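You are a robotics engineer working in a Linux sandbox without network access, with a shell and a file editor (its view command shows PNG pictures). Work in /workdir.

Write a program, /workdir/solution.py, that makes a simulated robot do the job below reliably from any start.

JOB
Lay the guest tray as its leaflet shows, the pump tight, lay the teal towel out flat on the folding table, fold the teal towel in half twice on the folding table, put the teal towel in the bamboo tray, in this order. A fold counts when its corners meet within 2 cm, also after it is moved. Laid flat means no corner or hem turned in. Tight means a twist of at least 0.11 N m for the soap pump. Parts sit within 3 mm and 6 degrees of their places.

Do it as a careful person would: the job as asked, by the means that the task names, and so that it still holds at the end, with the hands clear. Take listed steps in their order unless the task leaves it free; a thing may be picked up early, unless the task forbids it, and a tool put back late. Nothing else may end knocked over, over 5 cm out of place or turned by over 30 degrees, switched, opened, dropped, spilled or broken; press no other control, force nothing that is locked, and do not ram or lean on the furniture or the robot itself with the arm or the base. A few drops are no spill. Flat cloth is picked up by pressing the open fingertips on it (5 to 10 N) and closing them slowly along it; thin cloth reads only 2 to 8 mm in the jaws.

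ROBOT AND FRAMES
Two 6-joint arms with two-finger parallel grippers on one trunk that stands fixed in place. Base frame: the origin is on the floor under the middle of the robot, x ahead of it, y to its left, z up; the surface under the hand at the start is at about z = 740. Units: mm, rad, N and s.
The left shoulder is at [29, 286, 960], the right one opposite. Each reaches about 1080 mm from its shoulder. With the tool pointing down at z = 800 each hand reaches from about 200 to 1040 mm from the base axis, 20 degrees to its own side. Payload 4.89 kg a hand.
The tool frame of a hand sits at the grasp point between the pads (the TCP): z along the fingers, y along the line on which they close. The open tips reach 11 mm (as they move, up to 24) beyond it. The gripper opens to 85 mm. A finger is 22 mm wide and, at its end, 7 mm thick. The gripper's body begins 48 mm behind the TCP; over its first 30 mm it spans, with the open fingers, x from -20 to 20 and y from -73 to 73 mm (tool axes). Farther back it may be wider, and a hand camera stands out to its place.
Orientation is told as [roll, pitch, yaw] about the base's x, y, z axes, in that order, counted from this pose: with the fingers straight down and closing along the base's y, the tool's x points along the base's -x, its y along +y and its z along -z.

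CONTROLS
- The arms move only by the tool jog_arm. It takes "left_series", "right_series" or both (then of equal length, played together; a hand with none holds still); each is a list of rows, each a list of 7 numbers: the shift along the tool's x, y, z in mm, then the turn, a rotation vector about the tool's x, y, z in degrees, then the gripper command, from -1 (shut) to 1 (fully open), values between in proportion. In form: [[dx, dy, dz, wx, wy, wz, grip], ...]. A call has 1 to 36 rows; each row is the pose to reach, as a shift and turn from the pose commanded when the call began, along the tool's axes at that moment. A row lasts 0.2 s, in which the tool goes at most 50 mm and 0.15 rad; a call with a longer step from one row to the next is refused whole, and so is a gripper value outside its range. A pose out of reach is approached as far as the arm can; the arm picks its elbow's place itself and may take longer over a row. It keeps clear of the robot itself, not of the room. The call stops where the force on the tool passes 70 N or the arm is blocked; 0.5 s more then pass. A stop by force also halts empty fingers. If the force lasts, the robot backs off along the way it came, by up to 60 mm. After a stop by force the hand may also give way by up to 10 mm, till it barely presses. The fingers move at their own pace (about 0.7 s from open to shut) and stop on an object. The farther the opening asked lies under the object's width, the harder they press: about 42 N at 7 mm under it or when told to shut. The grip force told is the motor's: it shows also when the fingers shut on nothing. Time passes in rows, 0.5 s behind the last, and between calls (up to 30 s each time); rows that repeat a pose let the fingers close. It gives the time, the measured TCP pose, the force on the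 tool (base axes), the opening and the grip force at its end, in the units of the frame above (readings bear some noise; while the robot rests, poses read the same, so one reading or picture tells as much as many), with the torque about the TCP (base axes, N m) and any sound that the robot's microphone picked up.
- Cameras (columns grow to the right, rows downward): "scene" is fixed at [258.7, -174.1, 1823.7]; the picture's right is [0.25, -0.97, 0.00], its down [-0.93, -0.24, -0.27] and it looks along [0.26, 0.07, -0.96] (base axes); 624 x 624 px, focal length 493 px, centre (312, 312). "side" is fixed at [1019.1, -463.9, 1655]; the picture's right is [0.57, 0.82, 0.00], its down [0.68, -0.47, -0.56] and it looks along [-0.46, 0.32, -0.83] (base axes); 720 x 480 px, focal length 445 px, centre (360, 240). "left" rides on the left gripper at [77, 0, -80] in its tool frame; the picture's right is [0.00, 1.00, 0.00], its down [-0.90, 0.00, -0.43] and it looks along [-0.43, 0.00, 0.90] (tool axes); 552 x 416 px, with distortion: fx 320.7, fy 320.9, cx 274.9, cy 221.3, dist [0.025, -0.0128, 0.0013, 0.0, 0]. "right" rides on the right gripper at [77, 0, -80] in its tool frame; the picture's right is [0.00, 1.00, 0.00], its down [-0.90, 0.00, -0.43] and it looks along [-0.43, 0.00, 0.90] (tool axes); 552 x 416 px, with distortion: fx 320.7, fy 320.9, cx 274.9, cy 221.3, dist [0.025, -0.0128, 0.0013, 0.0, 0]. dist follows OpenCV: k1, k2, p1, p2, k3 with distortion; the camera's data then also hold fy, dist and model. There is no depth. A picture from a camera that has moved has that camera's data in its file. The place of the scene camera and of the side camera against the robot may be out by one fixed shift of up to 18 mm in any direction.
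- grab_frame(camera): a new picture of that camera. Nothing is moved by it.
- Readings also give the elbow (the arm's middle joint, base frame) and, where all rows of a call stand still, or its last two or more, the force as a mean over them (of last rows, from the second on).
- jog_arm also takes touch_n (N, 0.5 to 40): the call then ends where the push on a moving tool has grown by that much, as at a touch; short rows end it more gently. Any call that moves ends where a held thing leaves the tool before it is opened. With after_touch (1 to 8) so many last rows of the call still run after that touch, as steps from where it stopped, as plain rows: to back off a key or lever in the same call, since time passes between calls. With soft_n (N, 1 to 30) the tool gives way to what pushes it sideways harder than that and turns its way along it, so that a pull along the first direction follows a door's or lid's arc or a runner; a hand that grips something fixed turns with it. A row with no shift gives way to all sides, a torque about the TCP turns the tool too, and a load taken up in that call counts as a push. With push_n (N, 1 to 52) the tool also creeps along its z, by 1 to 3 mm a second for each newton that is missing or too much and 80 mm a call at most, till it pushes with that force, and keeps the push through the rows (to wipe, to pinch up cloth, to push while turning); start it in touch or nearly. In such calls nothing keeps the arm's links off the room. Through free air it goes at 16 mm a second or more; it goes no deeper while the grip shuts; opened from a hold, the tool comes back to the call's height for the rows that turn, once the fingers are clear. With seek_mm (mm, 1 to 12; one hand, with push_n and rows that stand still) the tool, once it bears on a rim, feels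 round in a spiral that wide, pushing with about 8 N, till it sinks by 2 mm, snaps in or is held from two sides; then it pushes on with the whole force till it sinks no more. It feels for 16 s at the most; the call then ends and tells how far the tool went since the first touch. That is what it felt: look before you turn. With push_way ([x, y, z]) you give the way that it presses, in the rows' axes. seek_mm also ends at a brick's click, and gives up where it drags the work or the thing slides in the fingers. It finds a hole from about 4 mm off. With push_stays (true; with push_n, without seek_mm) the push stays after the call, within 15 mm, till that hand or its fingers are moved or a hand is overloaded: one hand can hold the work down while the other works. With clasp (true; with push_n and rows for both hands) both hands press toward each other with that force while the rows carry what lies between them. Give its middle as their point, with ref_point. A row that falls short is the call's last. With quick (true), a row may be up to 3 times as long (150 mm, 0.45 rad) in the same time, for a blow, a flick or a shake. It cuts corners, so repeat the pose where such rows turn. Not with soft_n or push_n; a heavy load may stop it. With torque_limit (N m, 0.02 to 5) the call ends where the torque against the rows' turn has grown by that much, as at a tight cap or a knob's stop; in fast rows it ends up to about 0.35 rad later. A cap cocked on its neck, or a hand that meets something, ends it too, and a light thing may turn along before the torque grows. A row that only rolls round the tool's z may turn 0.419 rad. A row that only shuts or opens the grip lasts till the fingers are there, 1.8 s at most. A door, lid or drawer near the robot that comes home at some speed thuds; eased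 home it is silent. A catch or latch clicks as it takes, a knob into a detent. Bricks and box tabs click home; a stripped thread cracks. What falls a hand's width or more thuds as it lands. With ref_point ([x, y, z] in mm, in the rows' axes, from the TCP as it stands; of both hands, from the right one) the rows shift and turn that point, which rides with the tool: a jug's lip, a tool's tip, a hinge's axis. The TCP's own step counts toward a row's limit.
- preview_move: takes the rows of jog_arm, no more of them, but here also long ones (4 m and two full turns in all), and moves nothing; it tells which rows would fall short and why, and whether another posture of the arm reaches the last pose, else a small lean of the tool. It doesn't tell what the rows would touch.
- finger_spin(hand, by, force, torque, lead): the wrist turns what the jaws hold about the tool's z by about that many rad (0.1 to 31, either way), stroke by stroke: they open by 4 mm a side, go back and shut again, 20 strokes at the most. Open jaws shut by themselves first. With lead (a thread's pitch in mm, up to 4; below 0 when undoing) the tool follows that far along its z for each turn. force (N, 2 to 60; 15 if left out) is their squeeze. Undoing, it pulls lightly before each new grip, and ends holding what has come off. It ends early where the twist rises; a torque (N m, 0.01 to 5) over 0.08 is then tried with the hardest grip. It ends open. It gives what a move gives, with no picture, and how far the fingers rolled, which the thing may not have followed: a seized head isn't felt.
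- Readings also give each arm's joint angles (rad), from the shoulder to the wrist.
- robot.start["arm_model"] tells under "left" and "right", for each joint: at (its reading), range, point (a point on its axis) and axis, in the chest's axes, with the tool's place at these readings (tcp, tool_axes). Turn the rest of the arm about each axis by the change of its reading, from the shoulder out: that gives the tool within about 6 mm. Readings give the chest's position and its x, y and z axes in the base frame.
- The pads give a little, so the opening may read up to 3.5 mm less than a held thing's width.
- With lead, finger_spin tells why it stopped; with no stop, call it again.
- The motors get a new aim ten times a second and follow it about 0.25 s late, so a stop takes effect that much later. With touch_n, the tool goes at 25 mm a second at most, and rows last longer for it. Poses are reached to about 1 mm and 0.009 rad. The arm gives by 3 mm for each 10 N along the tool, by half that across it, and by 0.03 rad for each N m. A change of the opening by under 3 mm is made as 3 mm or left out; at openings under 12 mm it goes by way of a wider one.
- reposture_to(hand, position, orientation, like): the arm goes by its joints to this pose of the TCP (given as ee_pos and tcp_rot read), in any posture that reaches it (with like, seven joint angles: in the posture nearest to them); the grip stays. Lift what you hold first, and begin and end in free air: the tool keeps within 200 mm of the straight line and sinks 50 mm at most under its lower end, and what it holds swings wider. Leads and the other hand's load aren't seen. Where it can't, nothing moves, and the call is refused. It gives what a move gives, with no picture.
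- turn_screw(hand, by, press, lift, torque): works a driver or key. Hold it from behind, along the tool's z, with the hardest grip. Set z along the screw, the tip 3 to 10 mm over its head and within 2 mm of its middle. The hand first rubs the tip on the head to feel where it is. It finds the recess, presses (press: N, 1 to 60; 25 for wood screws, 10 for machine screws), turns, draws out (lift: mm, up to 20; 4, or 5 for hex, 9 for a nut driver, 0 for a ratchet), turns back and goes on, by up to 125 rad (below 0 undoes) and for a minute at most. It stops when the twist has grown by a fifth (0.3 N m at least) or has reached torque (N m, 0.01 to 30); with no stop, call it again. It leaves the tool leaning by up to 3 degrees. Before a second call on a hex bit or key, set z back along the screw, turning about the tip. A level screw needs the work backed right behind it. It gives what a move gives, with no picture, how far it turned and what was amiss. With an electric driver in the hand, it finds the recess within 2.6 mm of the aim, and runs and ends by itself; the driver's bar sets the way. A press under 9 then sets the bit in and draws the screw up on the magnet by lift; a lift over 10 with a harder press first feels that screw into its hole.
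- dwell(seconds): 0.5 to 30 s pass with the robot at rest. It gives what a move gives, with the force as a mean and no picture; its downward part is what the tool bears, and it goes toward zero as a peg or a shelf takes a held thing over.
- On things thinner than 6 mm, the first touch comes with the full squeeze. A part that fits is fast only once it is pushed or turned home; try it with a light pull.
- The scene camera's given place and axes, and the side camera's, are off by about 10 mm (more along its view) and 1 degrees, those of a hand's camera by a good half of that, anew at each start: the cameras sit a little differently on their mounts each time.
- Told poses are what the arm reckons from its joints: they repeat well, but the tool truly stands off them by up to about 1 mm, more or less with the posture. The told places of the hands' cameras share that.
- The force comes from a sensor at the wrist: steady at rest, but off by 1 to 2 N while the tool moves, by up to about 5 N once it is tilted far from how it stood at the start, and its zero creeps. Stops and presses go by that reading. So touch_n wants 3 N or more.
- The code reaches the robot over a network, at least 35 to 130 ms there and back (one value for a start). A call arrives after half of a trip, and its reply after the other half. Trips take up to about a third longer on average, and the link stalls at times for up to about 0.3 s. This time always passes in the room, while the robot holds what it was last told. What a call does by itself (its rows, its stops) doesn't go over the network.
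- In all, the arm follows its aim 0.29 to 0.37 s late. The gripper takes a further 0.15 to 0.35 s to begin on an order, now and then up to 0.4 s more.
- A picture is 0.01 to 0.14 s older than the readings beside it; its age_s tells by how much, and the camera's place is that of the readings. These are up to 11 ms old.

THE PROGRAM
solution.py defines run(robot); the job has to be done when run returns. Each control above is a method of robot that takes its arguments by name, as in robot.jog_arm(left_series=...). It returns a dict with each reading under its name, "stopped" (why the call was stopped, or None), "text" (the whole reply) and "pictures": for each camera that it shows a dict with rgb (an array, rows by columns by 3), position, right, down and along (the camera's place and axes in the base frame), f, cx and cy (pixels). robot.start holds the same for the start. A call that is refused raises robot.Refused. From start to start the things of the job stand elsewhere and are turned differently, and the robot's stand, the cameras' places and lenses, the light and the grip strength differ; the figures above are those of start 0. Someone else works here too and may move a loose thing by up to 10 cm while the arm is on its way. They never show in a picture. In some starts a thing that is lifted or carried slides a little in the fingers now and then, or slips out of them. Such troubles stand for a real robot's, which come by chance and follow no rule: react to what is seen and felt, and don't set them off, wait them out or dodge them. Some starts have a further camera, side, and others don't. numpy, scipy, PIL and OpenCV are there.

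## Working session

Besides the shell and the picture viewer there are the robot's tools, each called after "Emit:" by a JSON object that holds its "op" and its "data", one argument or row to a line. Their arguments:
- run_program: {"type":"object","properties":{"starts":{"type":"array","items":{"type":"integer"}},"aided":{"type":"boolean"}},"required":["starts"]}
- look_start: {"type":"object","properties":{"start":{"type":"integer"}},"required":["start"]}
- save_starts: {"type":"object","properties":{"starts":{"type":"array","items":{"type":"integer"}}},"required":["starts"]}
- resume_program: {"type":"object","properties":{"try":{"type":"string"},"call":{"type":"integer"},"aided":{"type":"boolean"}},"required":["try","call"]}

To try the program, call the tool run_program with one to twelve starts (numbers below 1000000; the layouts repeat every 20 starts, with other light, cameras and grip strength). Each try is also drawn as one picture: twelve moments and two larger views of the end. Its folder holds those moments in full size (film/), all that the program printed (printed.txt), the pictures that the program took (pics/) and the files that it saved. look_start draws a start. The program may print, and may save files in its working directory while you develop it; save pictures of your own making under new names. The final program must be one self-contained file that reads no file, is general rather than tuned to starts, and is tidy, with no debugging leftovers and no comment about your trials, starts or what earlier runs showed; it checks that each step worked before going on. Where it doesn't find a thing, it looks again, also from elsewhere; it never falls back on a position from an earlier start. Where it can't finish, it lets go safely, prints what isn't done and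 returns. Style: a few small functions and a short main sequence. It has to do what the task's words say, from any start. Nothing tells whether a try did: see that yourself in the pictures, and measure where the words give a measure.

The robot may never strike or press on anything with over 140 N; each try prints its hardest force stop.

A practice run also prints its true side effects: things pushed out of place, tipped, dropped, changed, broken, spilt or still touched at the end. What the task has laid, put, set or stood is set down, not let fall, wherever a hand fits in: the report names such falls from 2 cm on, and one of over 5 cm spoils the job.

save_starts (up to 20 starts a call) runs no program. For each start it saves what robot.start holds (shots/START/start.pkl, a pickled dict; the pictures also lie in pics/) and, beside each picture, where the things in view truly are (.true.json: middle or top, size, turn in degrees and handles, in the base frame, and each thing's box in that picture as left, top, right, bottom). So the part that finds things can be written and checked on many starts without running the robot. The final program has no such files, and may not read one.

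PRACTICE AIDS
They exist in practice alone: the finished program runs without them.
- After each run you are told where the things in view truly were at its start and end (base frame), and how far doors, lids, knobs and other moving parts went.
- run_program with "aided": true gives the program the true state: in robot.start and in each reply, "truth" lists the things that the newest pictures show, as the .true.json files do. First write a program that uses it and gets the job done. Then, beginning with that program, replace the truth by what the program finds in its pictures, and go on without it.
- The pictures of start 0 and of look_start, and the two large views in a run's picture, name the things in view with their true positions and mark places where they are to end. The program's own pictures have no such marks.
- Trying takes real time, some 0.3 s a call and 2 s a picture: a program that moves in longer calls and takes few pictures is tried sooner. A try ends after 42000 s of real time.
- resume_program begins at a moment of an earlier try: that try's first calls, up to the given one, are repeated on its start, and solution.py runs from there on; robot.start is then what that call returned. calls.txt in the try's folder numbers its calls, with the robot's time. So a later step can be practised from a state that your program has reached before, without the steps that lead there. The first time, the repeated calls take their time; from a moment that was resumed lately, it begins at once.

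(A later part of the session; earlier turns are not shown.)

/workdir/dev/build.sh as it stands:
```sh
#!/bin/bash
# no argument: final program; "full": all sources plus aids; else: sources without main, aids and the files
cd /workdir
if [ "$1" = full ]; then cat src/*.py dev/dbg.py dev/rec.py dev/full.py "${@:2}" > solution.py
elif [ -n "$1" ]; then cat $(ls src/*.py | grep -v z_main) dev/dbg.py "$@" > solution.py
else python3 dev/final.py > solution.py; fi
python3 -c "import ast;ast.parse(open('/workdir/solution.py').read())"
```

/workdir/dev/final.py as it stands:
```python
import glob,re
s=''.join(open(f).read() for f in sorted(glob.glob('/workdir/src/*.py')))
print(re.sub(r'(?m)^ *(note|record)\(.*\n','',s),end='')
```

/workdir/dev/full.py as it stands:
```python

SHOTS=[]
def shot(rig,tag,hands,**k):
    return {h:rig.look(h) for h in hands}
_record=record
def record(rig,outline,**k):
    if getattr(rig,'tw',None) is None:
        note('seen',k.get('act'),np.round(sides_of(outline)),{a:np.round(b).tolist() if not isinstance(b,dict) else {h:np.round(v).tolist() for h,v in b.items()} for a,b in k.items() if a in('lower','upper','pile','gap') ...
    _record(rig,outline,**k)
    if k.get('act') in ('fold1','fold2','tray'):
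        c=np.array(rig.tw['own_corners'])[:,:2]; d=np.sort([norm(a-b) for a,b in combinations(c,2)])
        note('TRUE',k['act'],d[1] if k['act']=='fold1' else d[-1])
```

```bash
cd /workdir; dev/build.sh; python3 dev/lint.py; wc solution.py; cat dev/e14.py; sed -n 1,520p solution.py
```

```text
undefined set()
unused set()
1644 lines; longest 122
 1644 10045 78482 solution.py

# ---- harness: topple or drop the dish and the soap, then recover
_jog=Rig.jog
def jog(rig,**a):
    try: return _jog(rig,**a)
    finally:
        for line in rig.state['text'].split('\n'):
            if any(k in line for k in ('leant','out of reach','blocked','thud')): note('  !',line[:170])
Rig.jog=jog
_aside=set_aside
def set_aside(rig,hand,tipped=False):
    _aside(rig,hand,tipped); note('aside',hand,tipped,rig.load,rig.places[rig.load][:2])
def upset(rig,part,kind,rnd):
    rig.load=part.shape.name
    hand,shape,pose=locate(rig,part.shape,nearer_hand if kind==1 and part is DISH_PART else carrier)
    height,width,axes=upright_grip(part,pose,rnd.random()<0.5)
    close_on(rig,hand,placed(UP*height,pose),axes_of(pose)@axes,width); rig.move(hand,at(pose,CLEAR))
    note('UPSET',part.shape.name,kind,hand)
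    if kind<2: set_aside(rig,hand,True); return
    goal=placed(part.place,rig.places[TRAY.name]); share=rnd.uniform(0.2,1.0) if hand=='right' else 0.3
    rig.travel(hand,at(pose[:2]+share*(goal[:2]-pose[:2]),CLEAR),tool_axes(rnd.uniform(-1,1),rnd.uniform(-.3,.3)))
    rig.grip(hand,85); rig.grip(hand,0); rig.shift(hand,at(unit(goal[:2]-pose[:2])*50,0))
    note('dropped at',rig.position(hand)); free_hands(rig)
def run(robot):
    rig=Rig(robot); rnd=np.random.default_rng(int(abs(robot.start['left_ee_pos'][0]*10+robot.start['right_ee_pos'][1]*100)))
    ways=[(carrier,),(carrier,),(carrier,True),(nearer_hand,),(carrier,False,20),(nearer_hand,True,20)]
    targets=[([BOTTLE,DISH,SOAP],330),([BOTTLE,DISH,SOAP],390),([TRAY],430)]
    steps=[("finding",6,free_hands,survey,cycle(targets)),("bottle",12,free_hands,lay_part,BOTTLE_PART,cycle(ways)),("pump",16,free_hands,mount_pump),
           ("upset dish",2,free_hands,upset,DISH_PART,rnd.integers(4),rnd),("dish",12,free_hands,lay_part,DISH_PART,cycle(ways)),
           ("upset soap",2,free_hands,upset,SOAP_PART,rnd.integers(3),rnd),("soap",12,free_hands,lay_part,SOAP_PART,cycle(ways))]
    for s in steps:
        ok=attempt(rig,*s[1:]); note('done' if ok else 'FAILED',s[0])
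        if s[0].startswith('upset'): tbrief(rig,'soap dish' if 'dish' in s[0] else 'guest soap')
    for hand in HANDS: rig.park(hand)
    note('END',[l for l in rig.state['text'].split('\n') if 'hardest' in l])
"""Lays the guest tray, flattens and folds the teal towel, and puts it in the bamboo tray."""
from collections import namedtuple
from contextlib import suppress
from itertools import combinations, cycle, product

import cv2
import numpy as np
from numpy.linalg import norm
from scipy import ndimage
from scipy.optimize import least_squares
from scipy.spatial.transform import Rotation

HANDS = ("left", "right")
TABLE = 740.0
UP = np.array([0.0, 0.0, 1.0])


class Trouble(Exception):
    """A step did not work."""


# ---------------------------------------------------------------- geometry

def unit(v):
    return np.asarray(v, float) / max(norm(v), 1e-9)


def at(xy, z):
    return np.array([xy[0], xy[1], z], float)


def heading(angle):
    return np.array([np.cos(angle), np.sin(angle)])


def bearing(v):
    return np.arctan2(v[1], v[0])


def across(v):
    return np.array([-v[1], v[0]])


def wrap(angle, period=2 * np.pi, near=0.0):
    return (angle - near + period / 2) % period - period / 2 + near


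def turn(vector):
    return Rotation.from_rotvec(vector).as_matrix()


def tool_axes(yaw=0.0, pitch=0.0, roll=0.0):
    return Rotation.from_euler("xyz", [roll, pitch, yaw]).as_matrix() @ np.diag([-1.0, 1.0, -1.0])


def axes_of(pose):
    """A pose is x, y, z of a thing's foot, its yaw and, if it leans, its pitch and roll."""
    return Rotation.from_euler("ZYX", [*pose[3:], 0, 0][:3]).as_matrix()


def placed(points, pose):
    """Points of a thing's own frame in the base frame."""
    return np.asarray(points, float) @ axes_of(pose).T + pose[:3]


# ---------------------------------------------------------------- pictures

class View:
    """An undistorted hand-camera picture; mount is the camera's measured offset (mm, rad)."""

    def __init__(self, picture, mount, shut=False):
        self.focal = np.array([picture["f"], picture.get("fy", picture["f"])])
        self.centre = np.array([picture["cx"], picture["cy"]])
        lens = np.r_[np.c_[np.diag(self.focal), self.centre], [UP]]
        height, width = picture["rgb"].shape[:2]
        maps = cv2.initUndistortRectifyMap(lens, np.array(picture.get("dist", np.zeros(5)), float), None,
                                           lens, (width, height), cv2.CV_32FC1)
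        self.rgb = cv2.remap(picture["rgb"].astype(np.float32), *maps, cv2.INTER_LINEAR,
                             borderMode=cv2.BORDER_REPLICATE)
        self.told = np.array(picture["position"]), np.c_[picture["right"], picture["down"], picture["along"]]
        self.mount = mount
        column, row = maps
        aside = abs(column - width / 2)
        fingers = (row > 262) & (aside < row - 205 if shut else aside > 100)
        self.clear = ~fingers & (np.minimum(column, row) > 2) & (column < width - 3) & (row < height - 3)

    def frame(self):
        origin, axes = self.told
        return origin + axes @ self.mount[:3], axes @ turn(self.mount[3:])

    def project(self, points):
        origin, axes = self.frame()
        seen = (points - origin) @ axes
        return seen[..., :2] / np.maximum(seen[..., 2:], 1) * self.focal + self.centre

    def scale(self, points):
        """Pixels per mm at these points."""
        origin, axes = self.frame()
        return self.focal[0] / np.maximum((points - origin) @ axes[:, 2], 1)

    def level(self, colour):
        return colour(*self.rgb.transpose(2, 0, 1))

    def on_level(self, pixels, z):
        origin, axes = self.frame()
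        flat = (np.asarray(pixels, float) - self.centre) / self.focal
        rays = flat @ axes[:, :2].T + axes[:, 2]
        return origin + rays * (z - origin[2]) / np.minimum(rays[..., 2:], -0.05)

    def sample(self, image, pixels):
        """Values of an image at a 2-D array of pixels; zero outside it."""
        return cv2.remap(image.astype(np.float32), pixels.astype(np.float32), None, cv2.INTER_LINEAR)


# ---------------------------------------------------------------- rigid things

Shape = namedtuple("Shape", "name size radius mouth colour")
TRAY = Shape("bamboo tray", (324, 226, 20), 0, 0, lambda r, g, b: r + 0.3 * g - 1.3 * b)
BOTTLE = Shape("bottle", (44, 44, 73), 3, 15, lambda r, g, b: np.minimum(g - r, 2 * (g - b)))
DISH = Shape("dish", (54, 80, 27), 1, 0, lambda r, g, b: 0.6 * np.min([r, g, b], 0) - np.maximum(r - g - 25, 0))
SOAP = Shape("soap", (38, 64, 22), 5, 0, lambda r, g, b: 1.3 * r - 1.9 * g + 0.6 * b)
UPTURNED_DISH = DISH._replace(name="upturned dish")
MOUTH_RADIUS = 7.0
Edges = namedtuple("Edges", "points normals targets weights share")


def corners_of(size, inset=0.0):
    half = np.array(size) / 2
    return np.array(list(product((-1, 1), repeat=3))) * (half - inset) + UP * half[2]


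def trace(view, level, points, pose, normals, reach, swell=0.0, weight=1.0):
    """Finds the steepest fall of level along each outline point's normal."""
    world = placed(points, pose)
    start = view.project(world)
    steps = np.arange(-reach - 3, reach + 3.1, 0.5)
    lines = start[:, None] + (swell * view.scale(world)[:, None] + steps)[..., None] * normals[:, None]
    values = view.sample(level, lines)
    fall = -ndimage.gaussian_filter1d(values, 2.0, axis=1, order=1)
    rows, best = np.arange(len(fall)), fall[:, 6:-6].argmax(1) + 6
    before, peak, after = (fall[rows, best + k] for k in (-1, 0, 1))
    offset = steps[best] + 0.25 * (after - before) / np.maximum(2 * peak - before - after, 1e-6)
    visible = view.sample(view.clear, lines).min(1) > 0.99
    good = visible & (values[rows, best - 6] - values[rows, best + 6] > 10) & (peak >= np.maximum(before, after))
    return Edges(points, normals, (start * normals).sum(1) + offset, good * weight, visible)


def find_edges(view, shape, pose, reach):
    """The picture's edges near the shape's outline and, for the bottle, near its mouth."""
    own = corners_of(shape.size, shape.radius)
    pixels = view.project(placed(own, pose))
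    hull = cv2.convexHull(pixels.astype(np.float32), returnPoints=False).ravel()
    points, normals = [], []
    for a, b in zip(hull, np.roll(hull, -1)):
        share = np.linspace(0.08, 0.92, int(np.clip(norm(pixels[b] - pixels[a]) / 3, 1, 30)))[:, None]
        points.append(own[a] + share * (own[b] - own[a]))
        normals.append(np.ones_like(share) * unit(-across(pixels[b] - pixels[a])))
    outline = trace(view, view.level(shape.colour), np.concatenate(points), pose, np.concatenate(normals),
                    reach, shape.radius, 0.25 if shape.mouth else 1.0)
    if not shape.mouth:
        return outline
    ring = np.array([at(MOUTH_RADIUS * heading(a), shape.size[2] + shape.mouth) for a in np.arange(24) * np.pi / 12])
    pixels = view.project(placed(ring, pose))
    normals = np.array([unit(across(d)) for d in np.roll(pixels, 1, 0) - np.roll(pixels, -1, 0)])
    normals *= np.sign((normals * (pixels - pixels.mean(0))).sum())
    mouth = trace(view, -0.3 * view.rgb[..., 1], ring, pose, normals, min(reach, 5))
    return Edges(*map(np.concatenate, zip(outline, mouth)))


def edge_errors(view, edges, pose):
    return (view.project(placed(edges.points, pose)) * edges.normals).sum(1) - edges.targets


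def fit_pose(views, shape, pose, give=0.0):
    """Refines a pose, its height only as far as give lets it; also tells what share of the outline is confirmed."""
    pose, free = np.array(pose, float), np.array([1, 1, give, 0.02, 0.02, 0.02])[:len(pose)]
    slack = 0 if views[0].mount.any() else 0.03 * shape.size[0] * views[0].scale(pose[:3]) + 0.5

    def errors(step, edges):
        return np.concatenate([edge_errors(v, e, pose + step * free) * e.weights for v, e in edges] + [step * 0.02])

    for reach in np.array([8, 8, 5, 3, 2]) + slack:
        edges = [(view, find_edges(view, shape, pose, reach)) for view in views]
        pose += least_squares(errors, 0 * free, args=(edges,), loss="cauchy", f_scale=reach / 5, max_nfev=10).x * free
    agree = np.concatenate([(e.weights > 0) & (abs(edge_errors(v, e, pose)) < 1.4 + slack) for v, e in edges])
    return pose, agree.sum() / max(sum(e.share.sum() for _, e in edges), (0.4 if shape is TRAY else 0.75) * len(agree))


def blobs(view, shape, foot):
    """Rough poses of the patches that have the shape's colour and size."""
    level = cv2.GaussianBlur(view.level(shape.colour), (0, 0), 1.2)
    size, found = np.array(shape.size[:2]), []
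    for cut in np.linspace(np.percentile(level, 30), level[view.clear].max(), 10)[-2:0:-1]:
        patches = cv2.morphologyEx(np.uint8((level > cut) & view.clear), cv2.MORPH_OPEN, np.ones((5, 5)))
        for contour in cv2.findContours(patches, cv2.RETR_EXTERNAL, cv2.CHAIN_APPROX_SIMPLE)[0]:
            flat = view.on_level(contour[:, 0], foot + shape.size[2] * 0.6)[:, :2]
            middle, sides, angle = cv2.minAreaRect(flat.astype(np.float32))
            for quarter in (0, 1):
                extra = np.roll(sides, quarter) - size
                pose = np.r_[middle, foot, wrap(np.radians(angle + 90 * quarter), np.pi)]
                new = all(norm((pose - other) * [1, 1, 0, 30]) > 6 for other in found)
                if new and np.all((extra > -0.22 * size) & (extra < 0.1 * size + 0.7 * shape.size[2])):
                    found.append(pose)
    return found


def detect(views, shape, foot, allowed):
    """The shape's pose, at an allowed place, in the picture that shows it best, or None."""
    fits = [fit_pose([view], shape, pose) for view in views for pose in blobs(view, shape, foot) if allowed(pose)]
    pose, share = max(fits, key=lambda fit: fit[1], default=(None, 0))
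    return pose if share > (0.8 if shape is TRAY else 0.55) else None


def toppled(shape):
    """The shape as it is when it lies on one of its sides, with its top or bottom toward x."""
    x, y, z = shape.size
    return [shape._replace(size=size, mouth=0) for size in sorted({(z, x, y), (z, y, x)})]


def is_upturned(views, pose):
    """Whether the dish's upper face is evenly lit along its edges, where its well would show."""
    half, inset, along = np.array(DISH.size[:2]) / 2, np.arange(3, 11)[:, None, None], np.linspace(-0.6, 0.6, 20)[:, None]
    bands = [np.insert(out * (half - inset) + along * across(out) * half, 2, DISH.size[2], axis=2)
             for out in heading(np.arange(4) * np.pi / 2).T]
    levels = np.array([view.sample(view.rgb.mean(2), view.project(placed(band, pose))).mean(1)
                       for view in views for band in bands])
    return np.median(np.ptp(levels, axis=1)) < 7 and np.median(levels) < 250


def fit_part(views, shape, guess):
    """The shape as it rests (upright, leaning, toppled or upturned), its pose and the confirmed share of its outline."""
    fits = [(shape, *fit_pose(views, shape, start, 1)) for start in [guess] + blobs(views[0], shape, TABLE + 6)]
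    if max(share for _, _, share in fits) < 0.8:
        fits += [(way, *fit_pose(views, way, np.r_[start, 0, 0], 1))
                 for way in [shape] + toppled(shape) for start in blobs(views[0], way, TABLE + 6)]
    fits = [(way, pose, share * (pose[2] > TABLE - 6) - 0.1 * norm(pose[4:])) for way, pose, share in fits]
    way, pose, share = max(fits, key=lambda fit: fit[2] - 0.1 * (len(fit[1]) > 4))
    return UPTURNED_DISH if way is DISH and is_upturned(views, pose) else way, pose, share


def seeming_pose(view, shape, pose):
    """Where one picture of a camera that is not yet measured shows a thing that stands near pose, or None."""
    starts = [pose] + [start for start in blobs(view, shape, pose[2]) if norm(start[:2] - pose[:2]) < 60]
    seen, share = max((fit_pose([view], shape, start, 1) for start in starts), key=lambda fit: fit[1])
    if share > 0.6:
        return np.r_[seen[:3], wrap(seen[3], np.pi / 2, pose[3])]


def calibrate(views, things):
    """Fits the views' shared camera mount together with the poses of things, a list of (shape, pose)."""
    mount, scale = views[0].mount, np.array([1, 1, 1, 0.002, 0.002, 0.002])
    poses = np.array([pose for _, pose in things])
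    hold = np.array([0.15] * 5 + [1.5])  # pictures from above hardly tell the camera's roll from a thing's yaw

    def errors(x, edges):
        mount[:], poses[:, [0, 1, 3]] = x[:6] * scale, x[6:].reshape(-1, 3) * [1, 1, 0.01]
        return np.concatenate([edge_errors(v, e, poses[k]) * e.weights for v, k, e in edges] + [x[:6] * hold])

    def adjust(edges, tolerance):
        start = np.r_[mount / scale, (poses[:, [0, 1, 3]] / [1, 1, 0.01]).ravel()]
        errors(least_squares(errors, start, args=(edges,), loss="cauchy", f_scale=tolerance, max_nfev=12).x, edges)

    seen = [(v, k, seeming_pose(v, *thing)) for v in views for k, thing in enumerate(things)]
    adjust([(v, k, find_edges(v, things[k][0], pose, 8)) for v, k, pose in seen if pose is not None], 12)
    for reach in (14, 9, 5, 3, 2):
        edges = [(v, k, find_edges(v, shape, poses[k], reach)) for v in views for k, (shape, _) in enumerate(things)]
        adjust(edges, reach / 5)
    agree = np.concatenate([((e.weights > 0) & (abs(edge_errors(v, e, poses[k])) < 1))[e.share] for v, k, e in edges])
    return poses, agree.mean()


# ---------------------------------------------------------------- the pump

Pump = namedtuple("Pump", "tip axis spout")
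PUMP_RINGS, SPOUT = ((15.0, 70.0), (8.5, 94.0)), 88.5


def whiteness(view):
    return np.log(cv2.GaussianBlur(view.rgb.min(2), (0, 0), 0.6) + 25)


def direction(azimuth, elevation):
    return np.stack([np.cos(azimuth) * np.cos(elevation), np.sin(azimuth) * np.cos(elevation), np.sin(elevation)], -1)


def slopes(view):
    grey = np.log(cv2.GaussianBlur(view.rgb.mean(2), (0, 0), 0.7) + 40)
    return np.dstack([cv2.Sobel(grey, cv2.CV_32F, *order, scale=1 / 8) for order in ((1, 0), (0, 1))])


def edge_strength(view, slope, points, normals):
    """How clearly the picture has an edge, of either sign, across each normal."""
    pixels = view.project(points)
    normal = view.project(points + normals) - pixels
    along = abs((view.sample(slope, pixels) * normal).sum(-1)) / norm(normal, axis=-1)
    return np.minimum(along / 0.08, 1) * view.sample(view.clear, pixels)


def lying_score(view, white, slope, guesses):
    """How well each guess (tip x, y, z, azimuth, elevation) shows a white tube on a chrome collar."""
    tip, axis = guesses[:, None, :3], direction(guesses[:, 3], guesses[:, 4])[:, None]
    side = np.cross(axis, tip - view.frame()[0])
    side /= norm(side, axis=2, keepdims=True)

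    def spots(lengths, offsets):
        pairs = np.array(list(product(lengths, offsets)))
        return tip + axis * pairs[:, :1] + side * pairs[:, 1:]

    lengths = np.r_[-2, 2, 7:48:5]
    tube = view.sample(white, view.project(spots(lengths, (-10, -4, -1.2, 1.2, 4, 10)))).reshape(len(tip), -1, 6)
    core = tube[..., 2:4].mean(2)
    ridge = np.tanh(np.minimum(tube[..., 2] - tube[..., 1], tube[..., 3] - tube[..., 4]) / 0.3)
    ridge[:, 0] = np.tanh((core[:, 1] - core[:, 0]) / 0.25)
    ridge = (ridge * view.sample(view.clear, view.project(spots(lengths, [0])))).mean(1)
    alone = np.clip((core - tube[..., [0, 5]].max(2))[:, 3:].mean(1) / 0.25, 0, 1)
    stripes = edge_strength(view, slope, spots((57, 65), range(-12, 13, 4)), side).mean(1)
    head = edge_strength(view, slope, spots((86, 91), (-8, -4, 0, 4, 8)), side).mean(1)
    collar = view.sample(white, view.project(spots((56, 61, 66), range(-12, 13, 3))))
    grey = np.clip((np.median(core, 1) - np.median(collar, 1)) / 0.4, 0, 1)
    return ridge * np.prod([0.3 + 0.7 * np.minimum(sign, 1) for sign in (alone, stripes / 0.4, head / 0.4, grey)], 0)


def climb(score, start, spread, rounds=14):
    """Maximises a score of many guesses at once by sampling round the best ones."""
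    random, centre, spread = np.random.default_rng(0), np.array(start, float), np.array(spread, float)
    for _ in range(rounds):
        guesses = centre + spread * random.standard_normal((600, len(centre)))
        best = guesses[np.argsort(score(guesses))[-25:]]
        centre, spread = best.mean(0), 0.7 * best.std(0) + 0.3 * spread
    return centre, score(centre[None])[0]


def table_grid(middle, half, step):
    span = np.arange(-half, half + 1, step)
    return np.stack(np.meshgrid(span + middle[0], span + middle[1], indexing="ij"), -1).astype(float)


def peaks(score, window, count):
    rows, columns = np.nonzero(score == ndimage.maximum_filter(score, window))
    return [(rows[k], columns[k]) for k in np.argsort(-score[rows, columns])[:count]]


def tube_ends(view, middle, allowed):
    """The pixels of both ends of whatever looks most like the white tube round middle."""
    grid = table_grid(middle, 240, 1.5)
    pixels = view.project(np.insert(grid, 2, TABLE + 25, axis=2))
    white, clear = view.sample(whiteness(view), pixels), view.sample(view.clear, pixels) * allowed(grid)
    angles, scores = np.arange(32) * np.pi / 16, []
    for angle in angles:
        def moved(image, ahead, aside):
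            way = (ahead * heading(angle) + aside * across(heading(angle))) / 1.5
            return cv2.warpAffine(image, np.c_[np.eye(2), -way[::-1]], image.shape[::-1])
        ridge = np.clip(white - np.maximum(moved(white, 0, 6), moved(white, 0, -6)), -0.1, 0.35) * clear
        scores.append(sum(moved(ridge, ahead, 0) for ahead in range(3, 44, 5))
                      + 2 * np.clip(moved(white, 3, 0) - moved(white, -4, 0), -0.1, 0.35) * clear)
    scores = np.array(scores)
    ends = [[at(grid[i, j] + length * heading(angles[scores[:, i, j].argmax()]), TABLE + 25) for length in (0, 50)]
            for i, j in peaks(scores.max(0), 21, 6)]
    return view.project(np.array(ends + [pair[::-1] for pair in ends]))


def tube_guesses(view, ends):
    """The ways in which a tube can lie so that the picture shows it between these two pixels."""
    guesses = []
    for low, high in product(range(3, 70, 4), range(12, 50, 6)):
        tip = view.on_level(ends[0], TABLE + low)
        axis = unit(view.on_level(ends[1], TABLE + high) - tip)
        guesses.append(np.r_[tip, bearing(axis), np.arcsin(axis[2])])
    return np.array(guesses)


def find_spout(views, tip, axis, near=(0, 0, 0)):
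    """The way in which the spout points, within 45 degrees of near if that is given."""
    angles, first = np.radians(np.arange(360))[:, None, None], unit(np.cross(axis, [1, 0, 0.01]))
    spokes = np.cos(angles) * first + np.sin(angles) * np.cross(axis, first)
    out, strength = np.arange(13, 32, 2)[:, None], np.zeros((3, 360))
    for view in views:
        slope, sides = slopes(view), np.cross(spokes, tip + SPOUT * axis - view.frame()[0])
        sides /= norm(sides, axis=2, keepdims=True)
        for row, side in product(range(3), (-2.5, 2.5)):
            points = tip + (SPOUT + 1.5 * (row - 1) - 0.3 * (out - 13)) * axis + spokes * out + side * sides
            strength[row] += edge_strength(view, slope, points, sides).mean(1)
    strength = ndimage.gaussian_filter1d(strength, 2, mode="wrap").max(0)
    return spokes[np.argmax(strength * (spokes[:, 0] @ near >= 0.7 * norm(near))), 0]


def lying_pump(views, middle, allowed):
    """The pump if it lies at an allowed place near middle, with a score from 0 to 1."""
    maps = [(view, whiteness(view), slopes(view)) for view in views]

    def score(guesses):
        heights = guesses[:, 2:3] + np.sin(guesses[:, 4:]) * (0, 61, 88) - TABLE
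        senseless = np.maximum((1, 13, 6) - heights, heights - (90, 50, 60)).clip(0).sum(1)
        senseless += 10 * ~allowed(guesses)
        return np.mean([lying_score(*each, guesses) for each in maps], 0) - senseless / 15

    groups = [tube_guesses(view, ends) for view in views for ends in tube_ends(view, middle, allowed)]
    found = [climb(score, group[score(group).argmax()], (4, 4, 6, 0.08, 0.12), 2) for group in groups]
    found = [climb(score, guess, (3, 3, 5, 0.06, 0.12)) for guess, _ in sorted(found, key=lambda pair: -pair[1])[:4]]
    best, value = max(found, key=lambda pair: pair[1])
    tip, axis = best[:3], direction(*best[3:])
    return Pump(tip, axis, find_spout(views, tip, axis)), value


def standing_pump(views, middle, foot, half):
    """The pump if it stands near middle with its tip at the height foot, with a score from 0 to 1."""
    maps = [slopes(view) for view in views]
    outward = direction(np.arange(16) * np.pi / 8, np.zeros(16))
    rings = np.concatenate([outward * radius + UP * (foot + height) for radius, height in PUMP_RINGS])
    normals = np.tile(outward, (len(PUMP_RINGS), 1))

    def score(places):
        points = np.insert(places, 2, 0, axis=1)[:, None] + rings
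        return np.mean([edge_strength(v, m, points, normals) - 0.5 * edge_strength(v, m, points, np.cross(normals, UP))
                        for v, m in zip(views, maps)], (0, 2))

    grid = table_grid(middle, half, 2.5)
    coarse = np.array([score(row) for row in grid])
    best, value = max((climb(score, grid[peak], (2, 2), 4) for peak in peaks(coarse, 9, 3)), key=lambda pair: pair[1])
    return Pump(at(best, foot), UP, find_spout(views, at(best, foot), UP)), value


def spout_bearing(view, pump):
    """The mounted pump's exact bearing, from the rim of its head and the end of its spout, which is bluer than wood."""
    _, green, blue = np.log(cv2.GaussianBlur(view.rgb, (0, 0), 0.6) + 8).transpose(2, 0, 1)
    rim, out = direction(np.arange(24) * np.pi / 12, np.zeros(24)), np.arange(20, 31)[:, None]

    def fall(level, points, outward):
        inner, outer = (view.sample(level, view.project(points + sign * outward)) for sign in (-1, 1))
        return np.tanh(inner - outer).mean(1)

    def score(guesses):
        head = np.insert(guesses[:, None, :2], 2, pump.tip[2] + 94, axis=2)
        way = direction(guesses[:, 2:], np.zeros((len(guesses), 1)))
        spout, sides = head + out * way + (1.5 - 0.3 * out) * UP, (np.cross(way, UP), np.cross(UP, way))
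        return (2 * abs(fall(2 * green, head + 7.7 * rim, rim))
                + sum(fall(4 * (blue - green), spout + 2.8 * side, side) for side in sides))

    return climb(score, [*pump.tip[:2], bearing(pump.spout)], (1, 1, 0.06), 6)[0][2]


# ---------------------------------------------------------------- the table top

CELL = 4.0
CELLS = table_grid((650, 0), 720, CELL)


def tints(view):
    """Each pixel's log red/green, log blue/green and log brightness."""
    red, green, blue = np.log(cv2.GaussianBlur(view.rgb, (0, 0), 1.0) + 4).transpose(2, 0, 1)
    return np.dstack([red - green, blue - green, green])


def table_tint(tint):
    """The commonest bluish grey among these tints."""
    span = np.arange(-0.35, 0.36, 0.01)
    counts = np.histogram2d(tint[:, 0], tint[:, 1], [span, span])[0] * (span[None, 1:] > span[1:, None])
    best = span[list(peaks(ndimage.gaussian_filter(counts, 2), 5, 1)[0])] + 0.005
    return np.median(tint[norm(tint[:, :2] - best, axis=1) < 0.05], 0)


def bare_cells(view):
    """The cells in which this picture shows the bare table."""
    pixels = view.project(np.insert(CELLS, 2, TABLE, axis=2))
    tint, seen = view.sample(tints(view), pixels), view.sample(view.clear, pixels) > 0.99
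    tint -= table_tint(tint[seen])
    blue = ndimage.uniform_filter(tint[..., 1] - tint[..., 0], 3)
    green = ndimage.uniform_filter(tint[..., 1] + tint[..., 0], 3)
    return seen & (blue > -0.09) & (blue < 0.2) & (abs(green) < 0.16) & (tint[..., 2] < 0.35) & (tint[..., 2] > -0.7)


def bare_table(views):
    """The largest stretch of bare table in these pictures."""
    cells = ndimage.binary_opening(np.any([bare_cells(view) for view in views], 0), iterations=2)
    labels, count = ndimage.label(cells)
    return labels == 1 + np.argmax(np.bincount(labels.ravel(), minlength=count + 2)[1:])


def room(cells):
    """Each cell's distance from the nearest cell that is not among cells."""
    return ndimage.distance_transform_edt(cells) * CELL


# ---------------------------------------------------------------- the arms

CAMERA = np.array([77.0, 0.0, -80.0])
SIDE = {"left": 1, "right": -1}
OTHER = {"left": "right", "right": "left"}
SHOULDER = {hand: np.array([60.0, 420.0 * SIDE[hand]]) for hand in HANDS}
PARK = {hand: np.array([600.0, 550.0 * SIDE[hand], 1250.0]) for hand in HANDS}
CLEAR = TABLE + 190


def spare_reach(hand, point):
    """How much farther out than point the hand reaches with the tool pointing down."""
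    return 925 - (point[..., 2] - TABLE) ** 2 / 1400 - norm(point[..., :2] - SHOULDER[hand], axis=-1)


def nearer_hand(point):
    return "left" if point[1] > 0 else "right"


def swing(hand, point):
    """The tool's yaw at point when the wrist is in the middle of its range."""
    way = point[..., :2] - SHOULDER[hand]
    return bearing(way.T).T + SIDE[hand] * np.arcsin(140 / np.maximum(norm(way, axis=-1), 140))


def tip_reach(opening):
    """How far the fingertips stand beyond the TCP at this opening."""
    return 24 - 13 * (opening / 85) ** 2.2


def split_axes(axes, near):
    """Tool axes as a lean (rotation vector about x and y) and a yaw close to near."""
    normal = np.cross(-UP, axes[:, 2])
    lean = unit(normal) * np.arctan2(norm(normal), -axes[2, 2])
    return np.r_[lean[:2], wrap(bearing(-turn(-lean) @ axes[:, 0]), near=near)]
```

```bash
cd /workdir; sed -n 520,1010p solution.py
```

```text
def view_pose(target, distance, yaw=0.0, lean=0.0):
    """The tool pose from which the camera sees target above the fingers."""
    axes = tool_axes(yaw, lean)
    return target - axes @ (distance * unit([-0.2, 0, 0.98]) + CAMERA), axes


class Rig:
    """The robot, its latest readings and what it has found out about its cameras and the table."""

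    def __init__(self, robot):
        self.robot, self.state = robot, robot.start
        self.opening = {hand: 85.0 for hand in HANDS}
        self.mount = {hand: np.zeros(6) for hand in HANDS}
        self.places, self.dazzled, self.load = {}, [], None
        self.bare = self.free = self.spot = None

    def jog(self, **arguments):
        """Tells whether the move ended at a touch that was asked for; any other stop is trouble."""
        self.state = self.robot.jog_arm(**arguments)
        stopped = self.state["stopped"]
        if stopped and ("left the tool" in stopped or not {"touch_n", "torque_limit", "seek_mm"} & set(arguments)):
            raise Trouble(stopped)
        return bool(stopped)

    def steps(self, hand, steps, **options):
        """Plays shifts and turns given in the tool's own axes."""
        return self.jog(**{hand + "_series": [[*step, self.opening[hand] / 42.5 - 1] for step in steps]}, **options)

    def position(self, hand):
        return np.array(self.state[hand + "_ee_pos"], float)

    def axes(self, hand):
        return tool_axes(*self.state[hand + "_tcp_rot"][::-1])

    def yaw(self, hand):
        """The tool's yaw as the joints give it, not wrapped round."""
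        joints = self.state[hand + "_joint angles"]
        return SIDE[hand] * (joints[6] - joints[0])

    def width(self, hand):
        return self.state[hand + "_gripper_width"]

    def twisting(self, hand):
        return self.state[hand + "_ft_torque"][2]

    def look(self, hand):
        picture = self.robot.grab_frame(camera=hand)["pictures"][hand]
        return View(picture, self.mount[hand], shut=self.width(hand) < 40)

    def plan(self, stages, pace):
        """Poses in small steps through stages, each a dict of hand: (position, axes); None keeps a value."""
        hands = list(stages[0])
        now = np.array([np.r_[self.position(hand), split_axes(self.axes(hand), self.yaw(hand))] for hand in hands])
        steps = []
        for stage in stages:
            goal = now.copy()
            for row, hand in zip(goal, hands):
                position, axes = stage[hand]
                row[:3] = row[:3] if position is None else position
                row[3:] = row[3:] if axes is None else split_axes(axes, swing(hand, row))
                row[5] = np.clip(row[5], swing(hand, row) - 3, swing(hand, row) + 3)
            way = goal - now
            count = max(norm(way[:, :3], axis=1).max() / pace, norm(way[:, 3:], axis=1).max() / 0.11, 1)
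            steps += list(np.linspace(now, goal, int(np.ceil(count)) + 1)[1:])
            now = goal
        return {hand: [(s[k, :3], turn(at(s[k, 3:], 0)) @ tool_axes(s[k, 5])) for s in steps]
                for k, hand in enumerate(hands)}

    def rows(self, hand, poses):
        position, axes = self.position(hand), self.axes(hand)
        return [[*(p - position) @ axes, *Rotation.from_matrix(axes.T @ a).as_rotvec(degrees=True),
                 self.opening[hand] / 42.5 - 1] for p, a in poses]

    def follow(self, *stages, pace=45, **options):
        """Moves through the stages, leaving out the first if the other arm bars it; tells whether a touch ended it."""
        plan = self.plan(stages, pace)
        for first in range(0, len(next(iter(plan.values()))), 36):
            series = {hand + "_series": self.rows(hand, plan[hand][first:first + 36]) for hand in plan}
            if self.jog(**series, **options):
                return True
            if stages[1:] and not first and "row 1: the arm would meet the other arm" in self.state["text"]:
                return self.follow(*stages[1:], pace=pace, **options)
        return False

    def move(self, hand, position=None, axes=None, **options):
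        return self.follow({hand: (position, axes)}, **options)

    def shift(self, hand, way, **options):
        return self.move(hand, self.position(hand) + way, **options)

    def settle(self, hand, position, axes, depth=0.0):
        """Works off the error of the point at this depth along the tool."""
        for _ in range(5):
            now, frame = self.position(hand), self.axes(hand)
            miss = position - now + depth * (axes - frame)[:, 2]
            twist = Rotation.from_matrix(frame.T @ axes).as_rotvec()[2]
            if norm(miss) > 15:
                raise Trouble("the arm does not get there")
            if norm(miss[:2]) < 0.35 and abs(miss[2]) < 1 and abs(twist) < 0.006:
                break
            self.move(hand, now + 0.6 * miss, frame @ turn(UP * 0.6 * twist))

    def grip(self, hand, opening, **options):
        self.opening[hand] = opening
        self.steps(hand, np.zeros((1, 6)), **options)
        return self.width(hand)

    def fly(self, hand, position, axes):
        """Goes up, across and down to a pose."""
        now = self.position(hand)
        high = max(min(now[2], position[2]), CLEAR)
        self.follow({hand: (at(now, max(now[2], high)), None)},
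                    {hand: (at(position, max(position[2], high)), axes)}, {hand: (position, axes)})

    def park(self, hand):
        if norm(self.position(hand) - PARK[hand]) > 20:
            self.fly(hand, PARK[hand], tool_axes())

    def travel(self, hand, position, axes):
        self.park(OTHER[hand])
        self.fly(hand, position, axes)

    def glance(self, hand, target, distance, yaw=0.0, lean=0.0):
        """A picture of target from this hand (the other if this one is overexposed), aslant if it is far."""
        position, axes = view_pose(target, distance, yaw, lean)
        if self.dazzled == [hand] and spare_reach(OTHER[hand], position) > -260:
            hand = OTHER[hand]
        back = at(unit(SHOULDER[hand] - position[:2]), 0) * max(0, 10 + 250 * lean - spare_reach(hand, position))
        camera = position + axes @ CAMERA
        axes = turn(np.cross(unit(target - camera), unit(target - camera - back))) @ axes
        self.opening[hand] = 85
        with suppress(self.robot.Refused):
            self.travel(hand, camera + back - axes @ CAMERA, axes)
        return self.look(hand)


# ---------------------------------------------------------------- finding things

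def far_limit(rig):
    """How far ahead the table is surely free of the leaflet, which stands behind the bamboo tray."""
    return rig.places.get(TRAY.name, [np.inf])[0] + 175


def off_leaflet(rig):
    """A test for points that fails on the leaflet: where, farther ahead, a wide stretch is not bare table."""
    covered = (room(room(~rig.bare) < 50) < 55) & (CELLS[..., 0] > far_limit(rig))

    def allowed(points):
        cells = ((points[..., :2] - CELLS[0, 0]) / CELL).round().clip(0, len(CELLS) - 1).astype(int)
        return ~covered[cells[..., 0], cells[..., 1]]

    return allowed


def lookouts(near):
    """Places to look at: near first, then the whole table."""
    spots = [np.array(spot, float) for spot in product((430, 680), (-520, -180, 160, 500))]
    return [at(spot, TABLE + 20) for spot in [near, *sorted(spots, key=lambda spot: norm(spot - near[:2]))]]


def sightings(rig, shape, *others):
    """Rough poses of whatever on the table looks like the shape, or like one of its other looks."""
    guess = rig.places.get(shape.name)
    for lean, spot in product((0.1, -0.3), lookouts(np.array([550.0, 0.0]) if guess is None else guess)):
        view = rig.glance(nearer_hand(spot), spot, 430, 0, lean)
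        for look in (shape, *others):
            pose = detect([view], look, TABLE + 2 * (shape is not TRAY), off_leaflet(rig))
            if pose is not None:
                yield pose
    raise Trouble(f"the {shape.name} is not to be seen")


def overview(rig):
    """Pictures that cover the table; notes where it is bare."""
    views = []
    for pitch in (0.33, -0.1):
        rig.opening = {hand: 85.0 for hand in HANDS}
        rig.follow({hand: (at(rig.position(hand), max(rig.position(hand)[2], CLEAR)), None) for hand in HANDS},
                   {hand: (np.array([610, 265 * SIDE[hand], 1270]), tool_axes(0, pitch)) for hand in HANDS})
        views += [rig.look(hand) for hand in HANDS if rig.dazzled != [hand]]
    for hand, ahead in product(rig.dazzled, (400, 650)):
        views.append(rig.glance(hand, at((ahead, 240 * SIDE[hand]), TABLE), 600, 0, 0.05))
    rig.bare = bare_table(views)
    return views


def measure_camera(rig, hand, shapes, distance):
    """Finds how the hand's camera really sits, from pictures of things taken from several sides."""
    poses = np.array([rig.places[shape.name] for shape in shapes])
    target = at(poses.mean(0), TABLE + 20)
    rig.mount[hand][:] = 0
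    views = [rig.glance(hand, target, distance * share, yaw, lean)
             for yaw, lean, share in ((-1.2, 0, 1), (0, -0.2, 0.95), (0, 0.2, 0.7), (1.2, 0, 1), (np.pi / 2, 0.1, 0.7))]
    found = [thing for thing in zip(shapes, poses) if sum(seeming_pose(view, *thing) is not None for view in views) > 1]
    poses, share = calibrate(views, found) if found else ([], 0)
    if share < 0.45 or norm(rig.mount[hand][3:]) > 0.08:
        rig.mount[hand][:] = 0
        raise Trouble(f"the {hand} camera's pictures do not agree")
    rig.places.update({shape.name: pose for (shape, _), pose in zip(found, poses)})


def survey(rig, targets):
    """Finds the trays' things and the bare table, and measures both hand cameras, the left one on the next target."""
    views = overview(rig)
    for shape in (TRAY, BOTTLE, DISH, SOAP):
        pose = detect(views, shape, TABLE + 4 * (shape is not TRAY), off_leaflet(rig))
        rig.places[shape.name] = next(sightings(rig, shape)) if pose is None else pose
    measure_camera(rig, "right", [TRAY], 430)
    measure_camera(rig, "left", *next(targets))
    rig.places["pump"] = rig.places[DISH.name]
    rig.dazzled = [hand for hand, view in zip(HANDS, views) if np.median(view.rgb) > 210]
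    if rig.dazzled:
        overview(rig)


def close_views(rig, hand, target):
    return [rig.glance(hand, target, 240, 0, lean) for lean in (-0.3, 0.15)][::-1]


def locate(rig, shape, choose_hand):
    """The hand that is to take a part, and the part's shape and pose as it rests, from two close pictures."""
    guess, misses = rig.places[shape.name], []
    others = (pose for pose in sightings(rig, shape, *toppled(shape))
              if sum(norm(pose[:2] - miss[:2]) < 40 for miss in misses) < 2)
    for _ in range(16):
        hand = choose_hand(guess)
        look, pose, share = fit_part(close_views(rig, hand, guess[:3] + UP * shape.size[2]), shape, guess)
        if share < 0.5 or not off_leaflet(rig)(pose):
            misses.append(guess)
            guess = next(others)
        elif norm(pose[:2] - guess[:2]) > 50 or choose_hand(pose) != hand:
            guess = pose[:4]
        else:
            rig.places[shape.name] = pose[:4]
            return hand, look, pose
    raise Trouble(f"the {shape.name} is not seen well enough to be gripped")


def top_is_ahead(rig, hand, shape, pose):
    """Whether a toppled part's top is toward its x: of its two ends, the top has more to be seen on it."""
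    face = np.insert(table_grid((0, 0), 36, 2), 0, 50, axis=2) * shape.size / 100 + UP * shape.size[2] / 2

    def detail(end):
        view = rig.glance(hand, pose[:3], 280, pose[3] + np.pi * (end > 0), -0.5)
        return norm(view.sample(slopes(view), view.project(placed(face * [end, 1, 1], pose))), axis=2).mean()

    return detail(1) > detail(-1)


def view_tray(rig):
    """Takes the bamboo tray's pose anew."""
    for _ in range(3):
        tray = rig.places[TRAY.name]
        views = [rig.glance("right", placed([ahead, 0, 20], tray), distance, tray[3] + yaw, lean)
                 for ahead, distance, yaw, lean in ((90, 280, 0, -0.25), (60, 300, np.pi / 2, 0))]
        pose, share = fit_pose(views, TRAY, tray)
        rig.places[TRAY.name] = pose if share > 0.6 else next(sightings(rig, TRAY))
        if share > 0.6:
            return pose
    raise Trouble("the bamboo tray is not seen well enough")


# ---------------------------------------------------------------- bottle, dish and soap

Part = namedtuple("Part", "shape place rim grip")
BOTTLE_PART = Part(BOTTLE, (110.9, 60, 5), 15, 62)
DISH_PART = Part(DISH, (110.9, -42, 5), 15, 34)
SOAP_PART = Part(SOAP, (110.9, -42, 27), 5, 30)
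ABOVE = TABLE + 120
TIPPED_LINKS = ((140, 0), (245, 0), (345, 0.38))  # how far behind and at what angle gripper, wrist and forearm are


def tipped_yaw(hand, spots):
    """The yaw at which a tipped tool points inward and a little toward its shoulder, so that the forearm stays high."""
    return swing(hand, spots + [0, 200 * SIDE[hand]]) + 1.05 * SIDE[hand]


def crowding(rig, hand):
    """For a tipped hand at each cell, how far its links are too near the bottle or the leaflet, or out of reach."""
    yaw = tipped_yaw(hand, CELLS).T
    links = np.array([CELLS + way * heading(yaw + SIDE[hand] * bend).T for way, bend in TIPPED_LINKS])
    excess = [130 - norm(links - rig.places[BOTTLE.name][:2], axis=-1), links[..., 0] - far_limit(rig),
              norm(links - SHOULDER[hand], axis=-1) - 800]
    return np.clip(excess, 0, None).sum((0, 1))


def free_spot(rig, shunned=0.0):
    """The roomiest spot of bare table that both hands reach."""
    cells = np.insert(CELLS, 2, CLEAR + 50, axis=2)
    spare = np.min([spare_reach(hand, cells) for hand in HANDS], 0)
    worth = room(rig.bare) - shunned - 0.03 * abs(CELLS[..., 1]) + np.minimum(spare - 20, 0)
    worth -= 0.5 * (CELLS[..., 0] - far_limit(rig) + 110).clip(0)
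    return CELLS[np.unravel_index(worth.argmax(), worth.shape)]


def expect_load(rig, spot):
    """Notes where the thing that was carried last is to be looked for."""
    rig.places[rig.load] = np.r_[spot[:2], TABLE, rig.places[rig.load][3:]]


def let_go(rig, hand):
    rig.grip(hand, min(85, rig.width(hand) + 16))
    rig.move(hand, at(rig.position(hand), max(rig.position(hand)[2] + 60, CLEAR)))


def set_aside(rig, hand, tipped=False):
    """Puts what the hand holds on a free spot that both hands reach; tipped turns the camera's side of it up."""
    spot = free_spot(rig, crowding(rig, hand) if tipped else 0)
    axes = tool_axes(tipped_yaw(hand, spot), 1.1) if tipped else tool_axes(rig.yaw(hand))
    position = at(spot - 35 * axes[:2, 2], ABOVE)
    rig.travel(hand, position, axes)
    if not rig.move(hand, at(position, TABLE + 10), touch_n=4):
        raise Trouble("the hand does not get down to the table")
    expect_load(rig, spot)
    let_go(rig, hand)


def free_hands(rig):
    """Sets down whatever is still held, lifts both hands clear and looks over the table."""
    for hand in HANDS:
        with suppress(Trouble, rig.robot.Refused):
            if rig.load and rig.opening[hand] == 0:
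                expect_load(rig, rig.position(hand))
                if rig.width(hand) > 2:
                    set_aside(rig, hand)
        let_go(rig, hand)
    overview(rig)


def squeeze(rig, hand, width):
    """Shuts the fingers on a thing of this width."""
    if abs(rig.grip(hand, 0) - width + 1) > 3:
        rig.grip(hand, min(85, width + 20))
        raise Trouble("the fingers did not close on the thing")


def close_on(rig, hand, position, axes, width, slack=0.0):
    """Lowers the open hand round a thing of this width, to within slack of position, and grips it."""
    rig.opening[hand] = min(85, width + 22)
    rig.travel(hand, position - max(45, ABOVE - position[2]) * axes[:, 2], axes)
    if rig.move(hand, position, axes, touch_n=6):
        short = (position - rig.position(hand)) @ axes[:, 2] + 3
        if short > slack + 3:
            raise Trouble("the fingers met something on their way down")
        position = position - short * axes[:, 2]
    rig.settle(hand, position, axes)
    squeeze(rig, hand, width)


def insert(rig, hand, part):
    """Lowers the held part into its place, feeling for it if it meets the rim."""
    tray = rig.places[TRAY.name]
    seat, axes = placed(part.place, tray) + UP * part.grip, tool_axes(tray[3] + np.pi / 2)
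    rig.travel(hand, at(seat, CLEAR), axes)
    rig.move(hand, seat + UP * (part.rim + 25), axes)
    if not rig.move(hand, seat + UP * (part.rim + 3), axes, touch_n=6):
        rig.settle(hand, seat + UP * (part.rim + 3), axes, part.grip)
        rig.shift(hand, -UP * (part.rim + 12), touch_n=6)
    if part.rim > 10 and rig.position(hand)[2] > seat[2] + 7:
        rig.steps(hand, np.zeros((3, 6)), push_n=10, seek_mm=4)
    if rig.position(hand)[2] > seat[2] + 12:
        rig.move(hand, at(seat, CLEAR))
        rig.places[part.shape.name][3] = tray[3]
        set_aside(rig, hand)
        raise Trouble(f"the {part.shape.name} did not go into its place")
    rig.places[part.shape.name] = np.r_[placed(part.place, tray), tray[3]]
    let_go(rig, hand)


def is_seated(rig, part):
    """Whether what shows of the part over the rim is in its place; the soap is also brighter than its well."""
    tray = view_tray(rig)
    showing = part.shape._replace(size=np.subtract(part.shape.size, UP * part.rim))
    if part.shape is SOAP:
        showing = showing._replace(colour=lambda r, g, b: SOAP.colour(r, g, b) + 0.5 * r)
    goal = np.r_[placed(part.place, tray) + UP * part.rim, tray[3]]
    pose, share = fit_pose(close_views(rig, "right", goal[:3] + UP * showing.size[2]), showing, goal, 1)
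    rig.places[part.shape.name] = (pose + goal) / 2 - np.r_[UP * part.rim, 0]
    return share > 0.5 and norm(pose[:2] - goal[:2]) < 2.5 and pose[2] < goal[2] + 4 and abs(pose[3] - goal[3]) < 0.08


def carrier(point):
    """The hand that takes a thing from point: the right one if it reaches that far."""
    return "right" if spare_reach("right", at(point, CLEAR)) > 10 else "left"


def upright_grip(part, pose, crosswise):
    """Height, width and tool axes of a grip, in the part's frame."""
    yaw = wrap(pose[3], np.pi / 2 if part.shape is BOTTLE else np.pi) - pose[3]
    return part.grip, part.shape.size[crosswise], tool_axes(yaw if crosswise else yaw + np.pi / 2)


def toppled_grip(shape, top_ahead, reverse):
    """Likewise for a toppled part, with the camera on the side of its top, or else on the other."""
    return max(shape.size[2] - 14, 30), shape.size[1], tool_axes(np.pi * (top_ahead != reverse), 0 if reverse else -0.2)


def lift_part(rig, part, choose_hand=carrier, other_way=False, aside=0):
    """Lifts the part; gives the hand if it can set the part in as it holds it, or else puts it on a free spot."""
    hand, shape, pose = locate(rig, part.shape, choose_hand)
    lying = shape is not part.shape
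    height, width, axes = (toppled_grip(shape, top_is_ahead(rig, hand, shape, pose), other_way) if lying
                           else upright_grip(part, pose, other_way))
    too_far = spare_reach(hand, at(placed(part.place, rig.places[TRAY.name]), CLEAR)) < 10
    ready = not (lying or other_way or aside or too_far or norm(pose[4:]) > 0.05)
    slack = 0 if ready else max(shape.size[2] - height + tip_reach(width) - 14, 0)
    frame = axes_of([*pose[:4], *pose[4:].clip(-0.3, 0.3)])
    close_on(rig, hand, placed(UP * height + aside * axes[:, 0], pose), frame @ axes, width, slack)
    rig.move(hand, at(pose, CLEAR))
    return hand if ready else set_aside(rig, hand, tipped=lying and not other_way)


def lay_part(rig, part, ways):
    """Brings a part to its place in the bamboo tray; ways gives the hand and grip that each try begins with."""
    rig.load = part.shape.name
    view_tray(rig)
    hand = lift_part(rig, part, *next(ways)) or lift_part(rig, part) or lift_part(rig, part)
    if hand:
        insert(rig, hand, part)
    if not (hand and is_seated(rig, part)):
        raise Trouble(f"the {part.shape.name} does not sit in its place")


# ---------------------------------------------------------------- mounting the pump

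COLLAR, COLLAR_WIDTH = 76.0, 30.0
TIP_IN_STAND, TIP_ON_NECK = TABLE + 14, TABLE + 37
THREAD = 4 * np.pi - 0.08
BOTTLE_PLAY = 0.03  # how far tightening turns the bottle in its pocket
ROLL = np.array([0, 0, 0, 0, 0, 1.0])


def neck(rig):
    return rig.places[BOTTLE.name][:3]


def round_views(rig, hand, target, distance):
    return [rig.glance(hand, target, distance, yaw) for yaw in (0, -1, 1)]


def pump_on_bottle(rig):
    place = placed(BOTTLE_PART.place, view_tray(rig))
    views = round_views(rig, "right", at(place, TABLE + 110), 200)
    fits = [standing_pump(views, place, TIP_ON_NECK + lift, 8) for lift in (-5, 2)]
    pump, value = max(fits, key=lambda fit: fit[1])
    rig.places[BOTTLE.name][:2] = (pump.tip[:2] + place[:2]) / 2 if value > 0.38 else place[:2]
    if value > 0.38:
        return pump._replace(spout=direction(np.median([spout_bearing(view, pump) for view in views]), 0))


def check_standing(rig, pump):
    """Looks closely with the hand that reaches the pump and, if possible, the bottle too."""
    hand = max(HANDS, key=lambda each: min(spare_reach(each, at(point, CLEAR + 30)) for point in (pump.tip, neck(rig))))
    hand = hand if spare_reach(hand, at(pump.tip, CLEAR + 30)) > 0 else OTHER[hand]
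    return hand, *standing_pump(round_views(rig, hand, pump.tip + UP * 80, 200), pump.tip, TIP_IN_STAND, 15)


def check_lying(rig, pump):
    """Looks closely from above and from both sides."""
    middle = pump.tip + 40 * pump.axis
    hand = "left" if spare_reach("left", at(middle, CLEAR)) > 40 else "right"
    views = [rig.glance(hand, middle, 250, bearing(pump.axis) + quarter * np.pi / 2, lean)
             for quarter, lean in ((1, -0.3), (0, 0.15), (-1, -0.3))]
    return hand, *lying_pump(views, middle, off_leaflet(rig))


def find_pump(rig):
    """The loose pump, standing or lying, and the hand that is to take it."""
    for spot in lookouts(rig.places["pump"]):
        views = round_views(rig, nearer_hand(spot), spot, 400)
        pump, value = standing_pump(views, spot, TIP_IN_STAND, 150)
        if value > 0.38 and norm(pump.tip[:2] - neck(rig)[:2]) > 40:
            hand, pump, value = check_standing(rig, pump)
            if value > 0.42:
                return pump, hand
        pump, value = lying_pump(views, spot, off_leaflet(rig))
        if value > 0.35:
            hand, pump, value = check_lying(rig, pump)
            if value > 0.55:
                return pump, hand
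    raise Trouble("the pump is not to be seen")


def grip_collar(rig, hand, pump):
    close_on(rig, hand, pump.tip + UP * COLLAR, tool_axes(wrap(bearing(pump.spout), np.pi)), COLLAR_WIDTH)


def grip_lying(rig, hand, pump):
    """Grips the lying pump by its collar or else by its tube, wherever the fingers get well past it."""
    axes = tool_axes(bearing(pump.axis))
```

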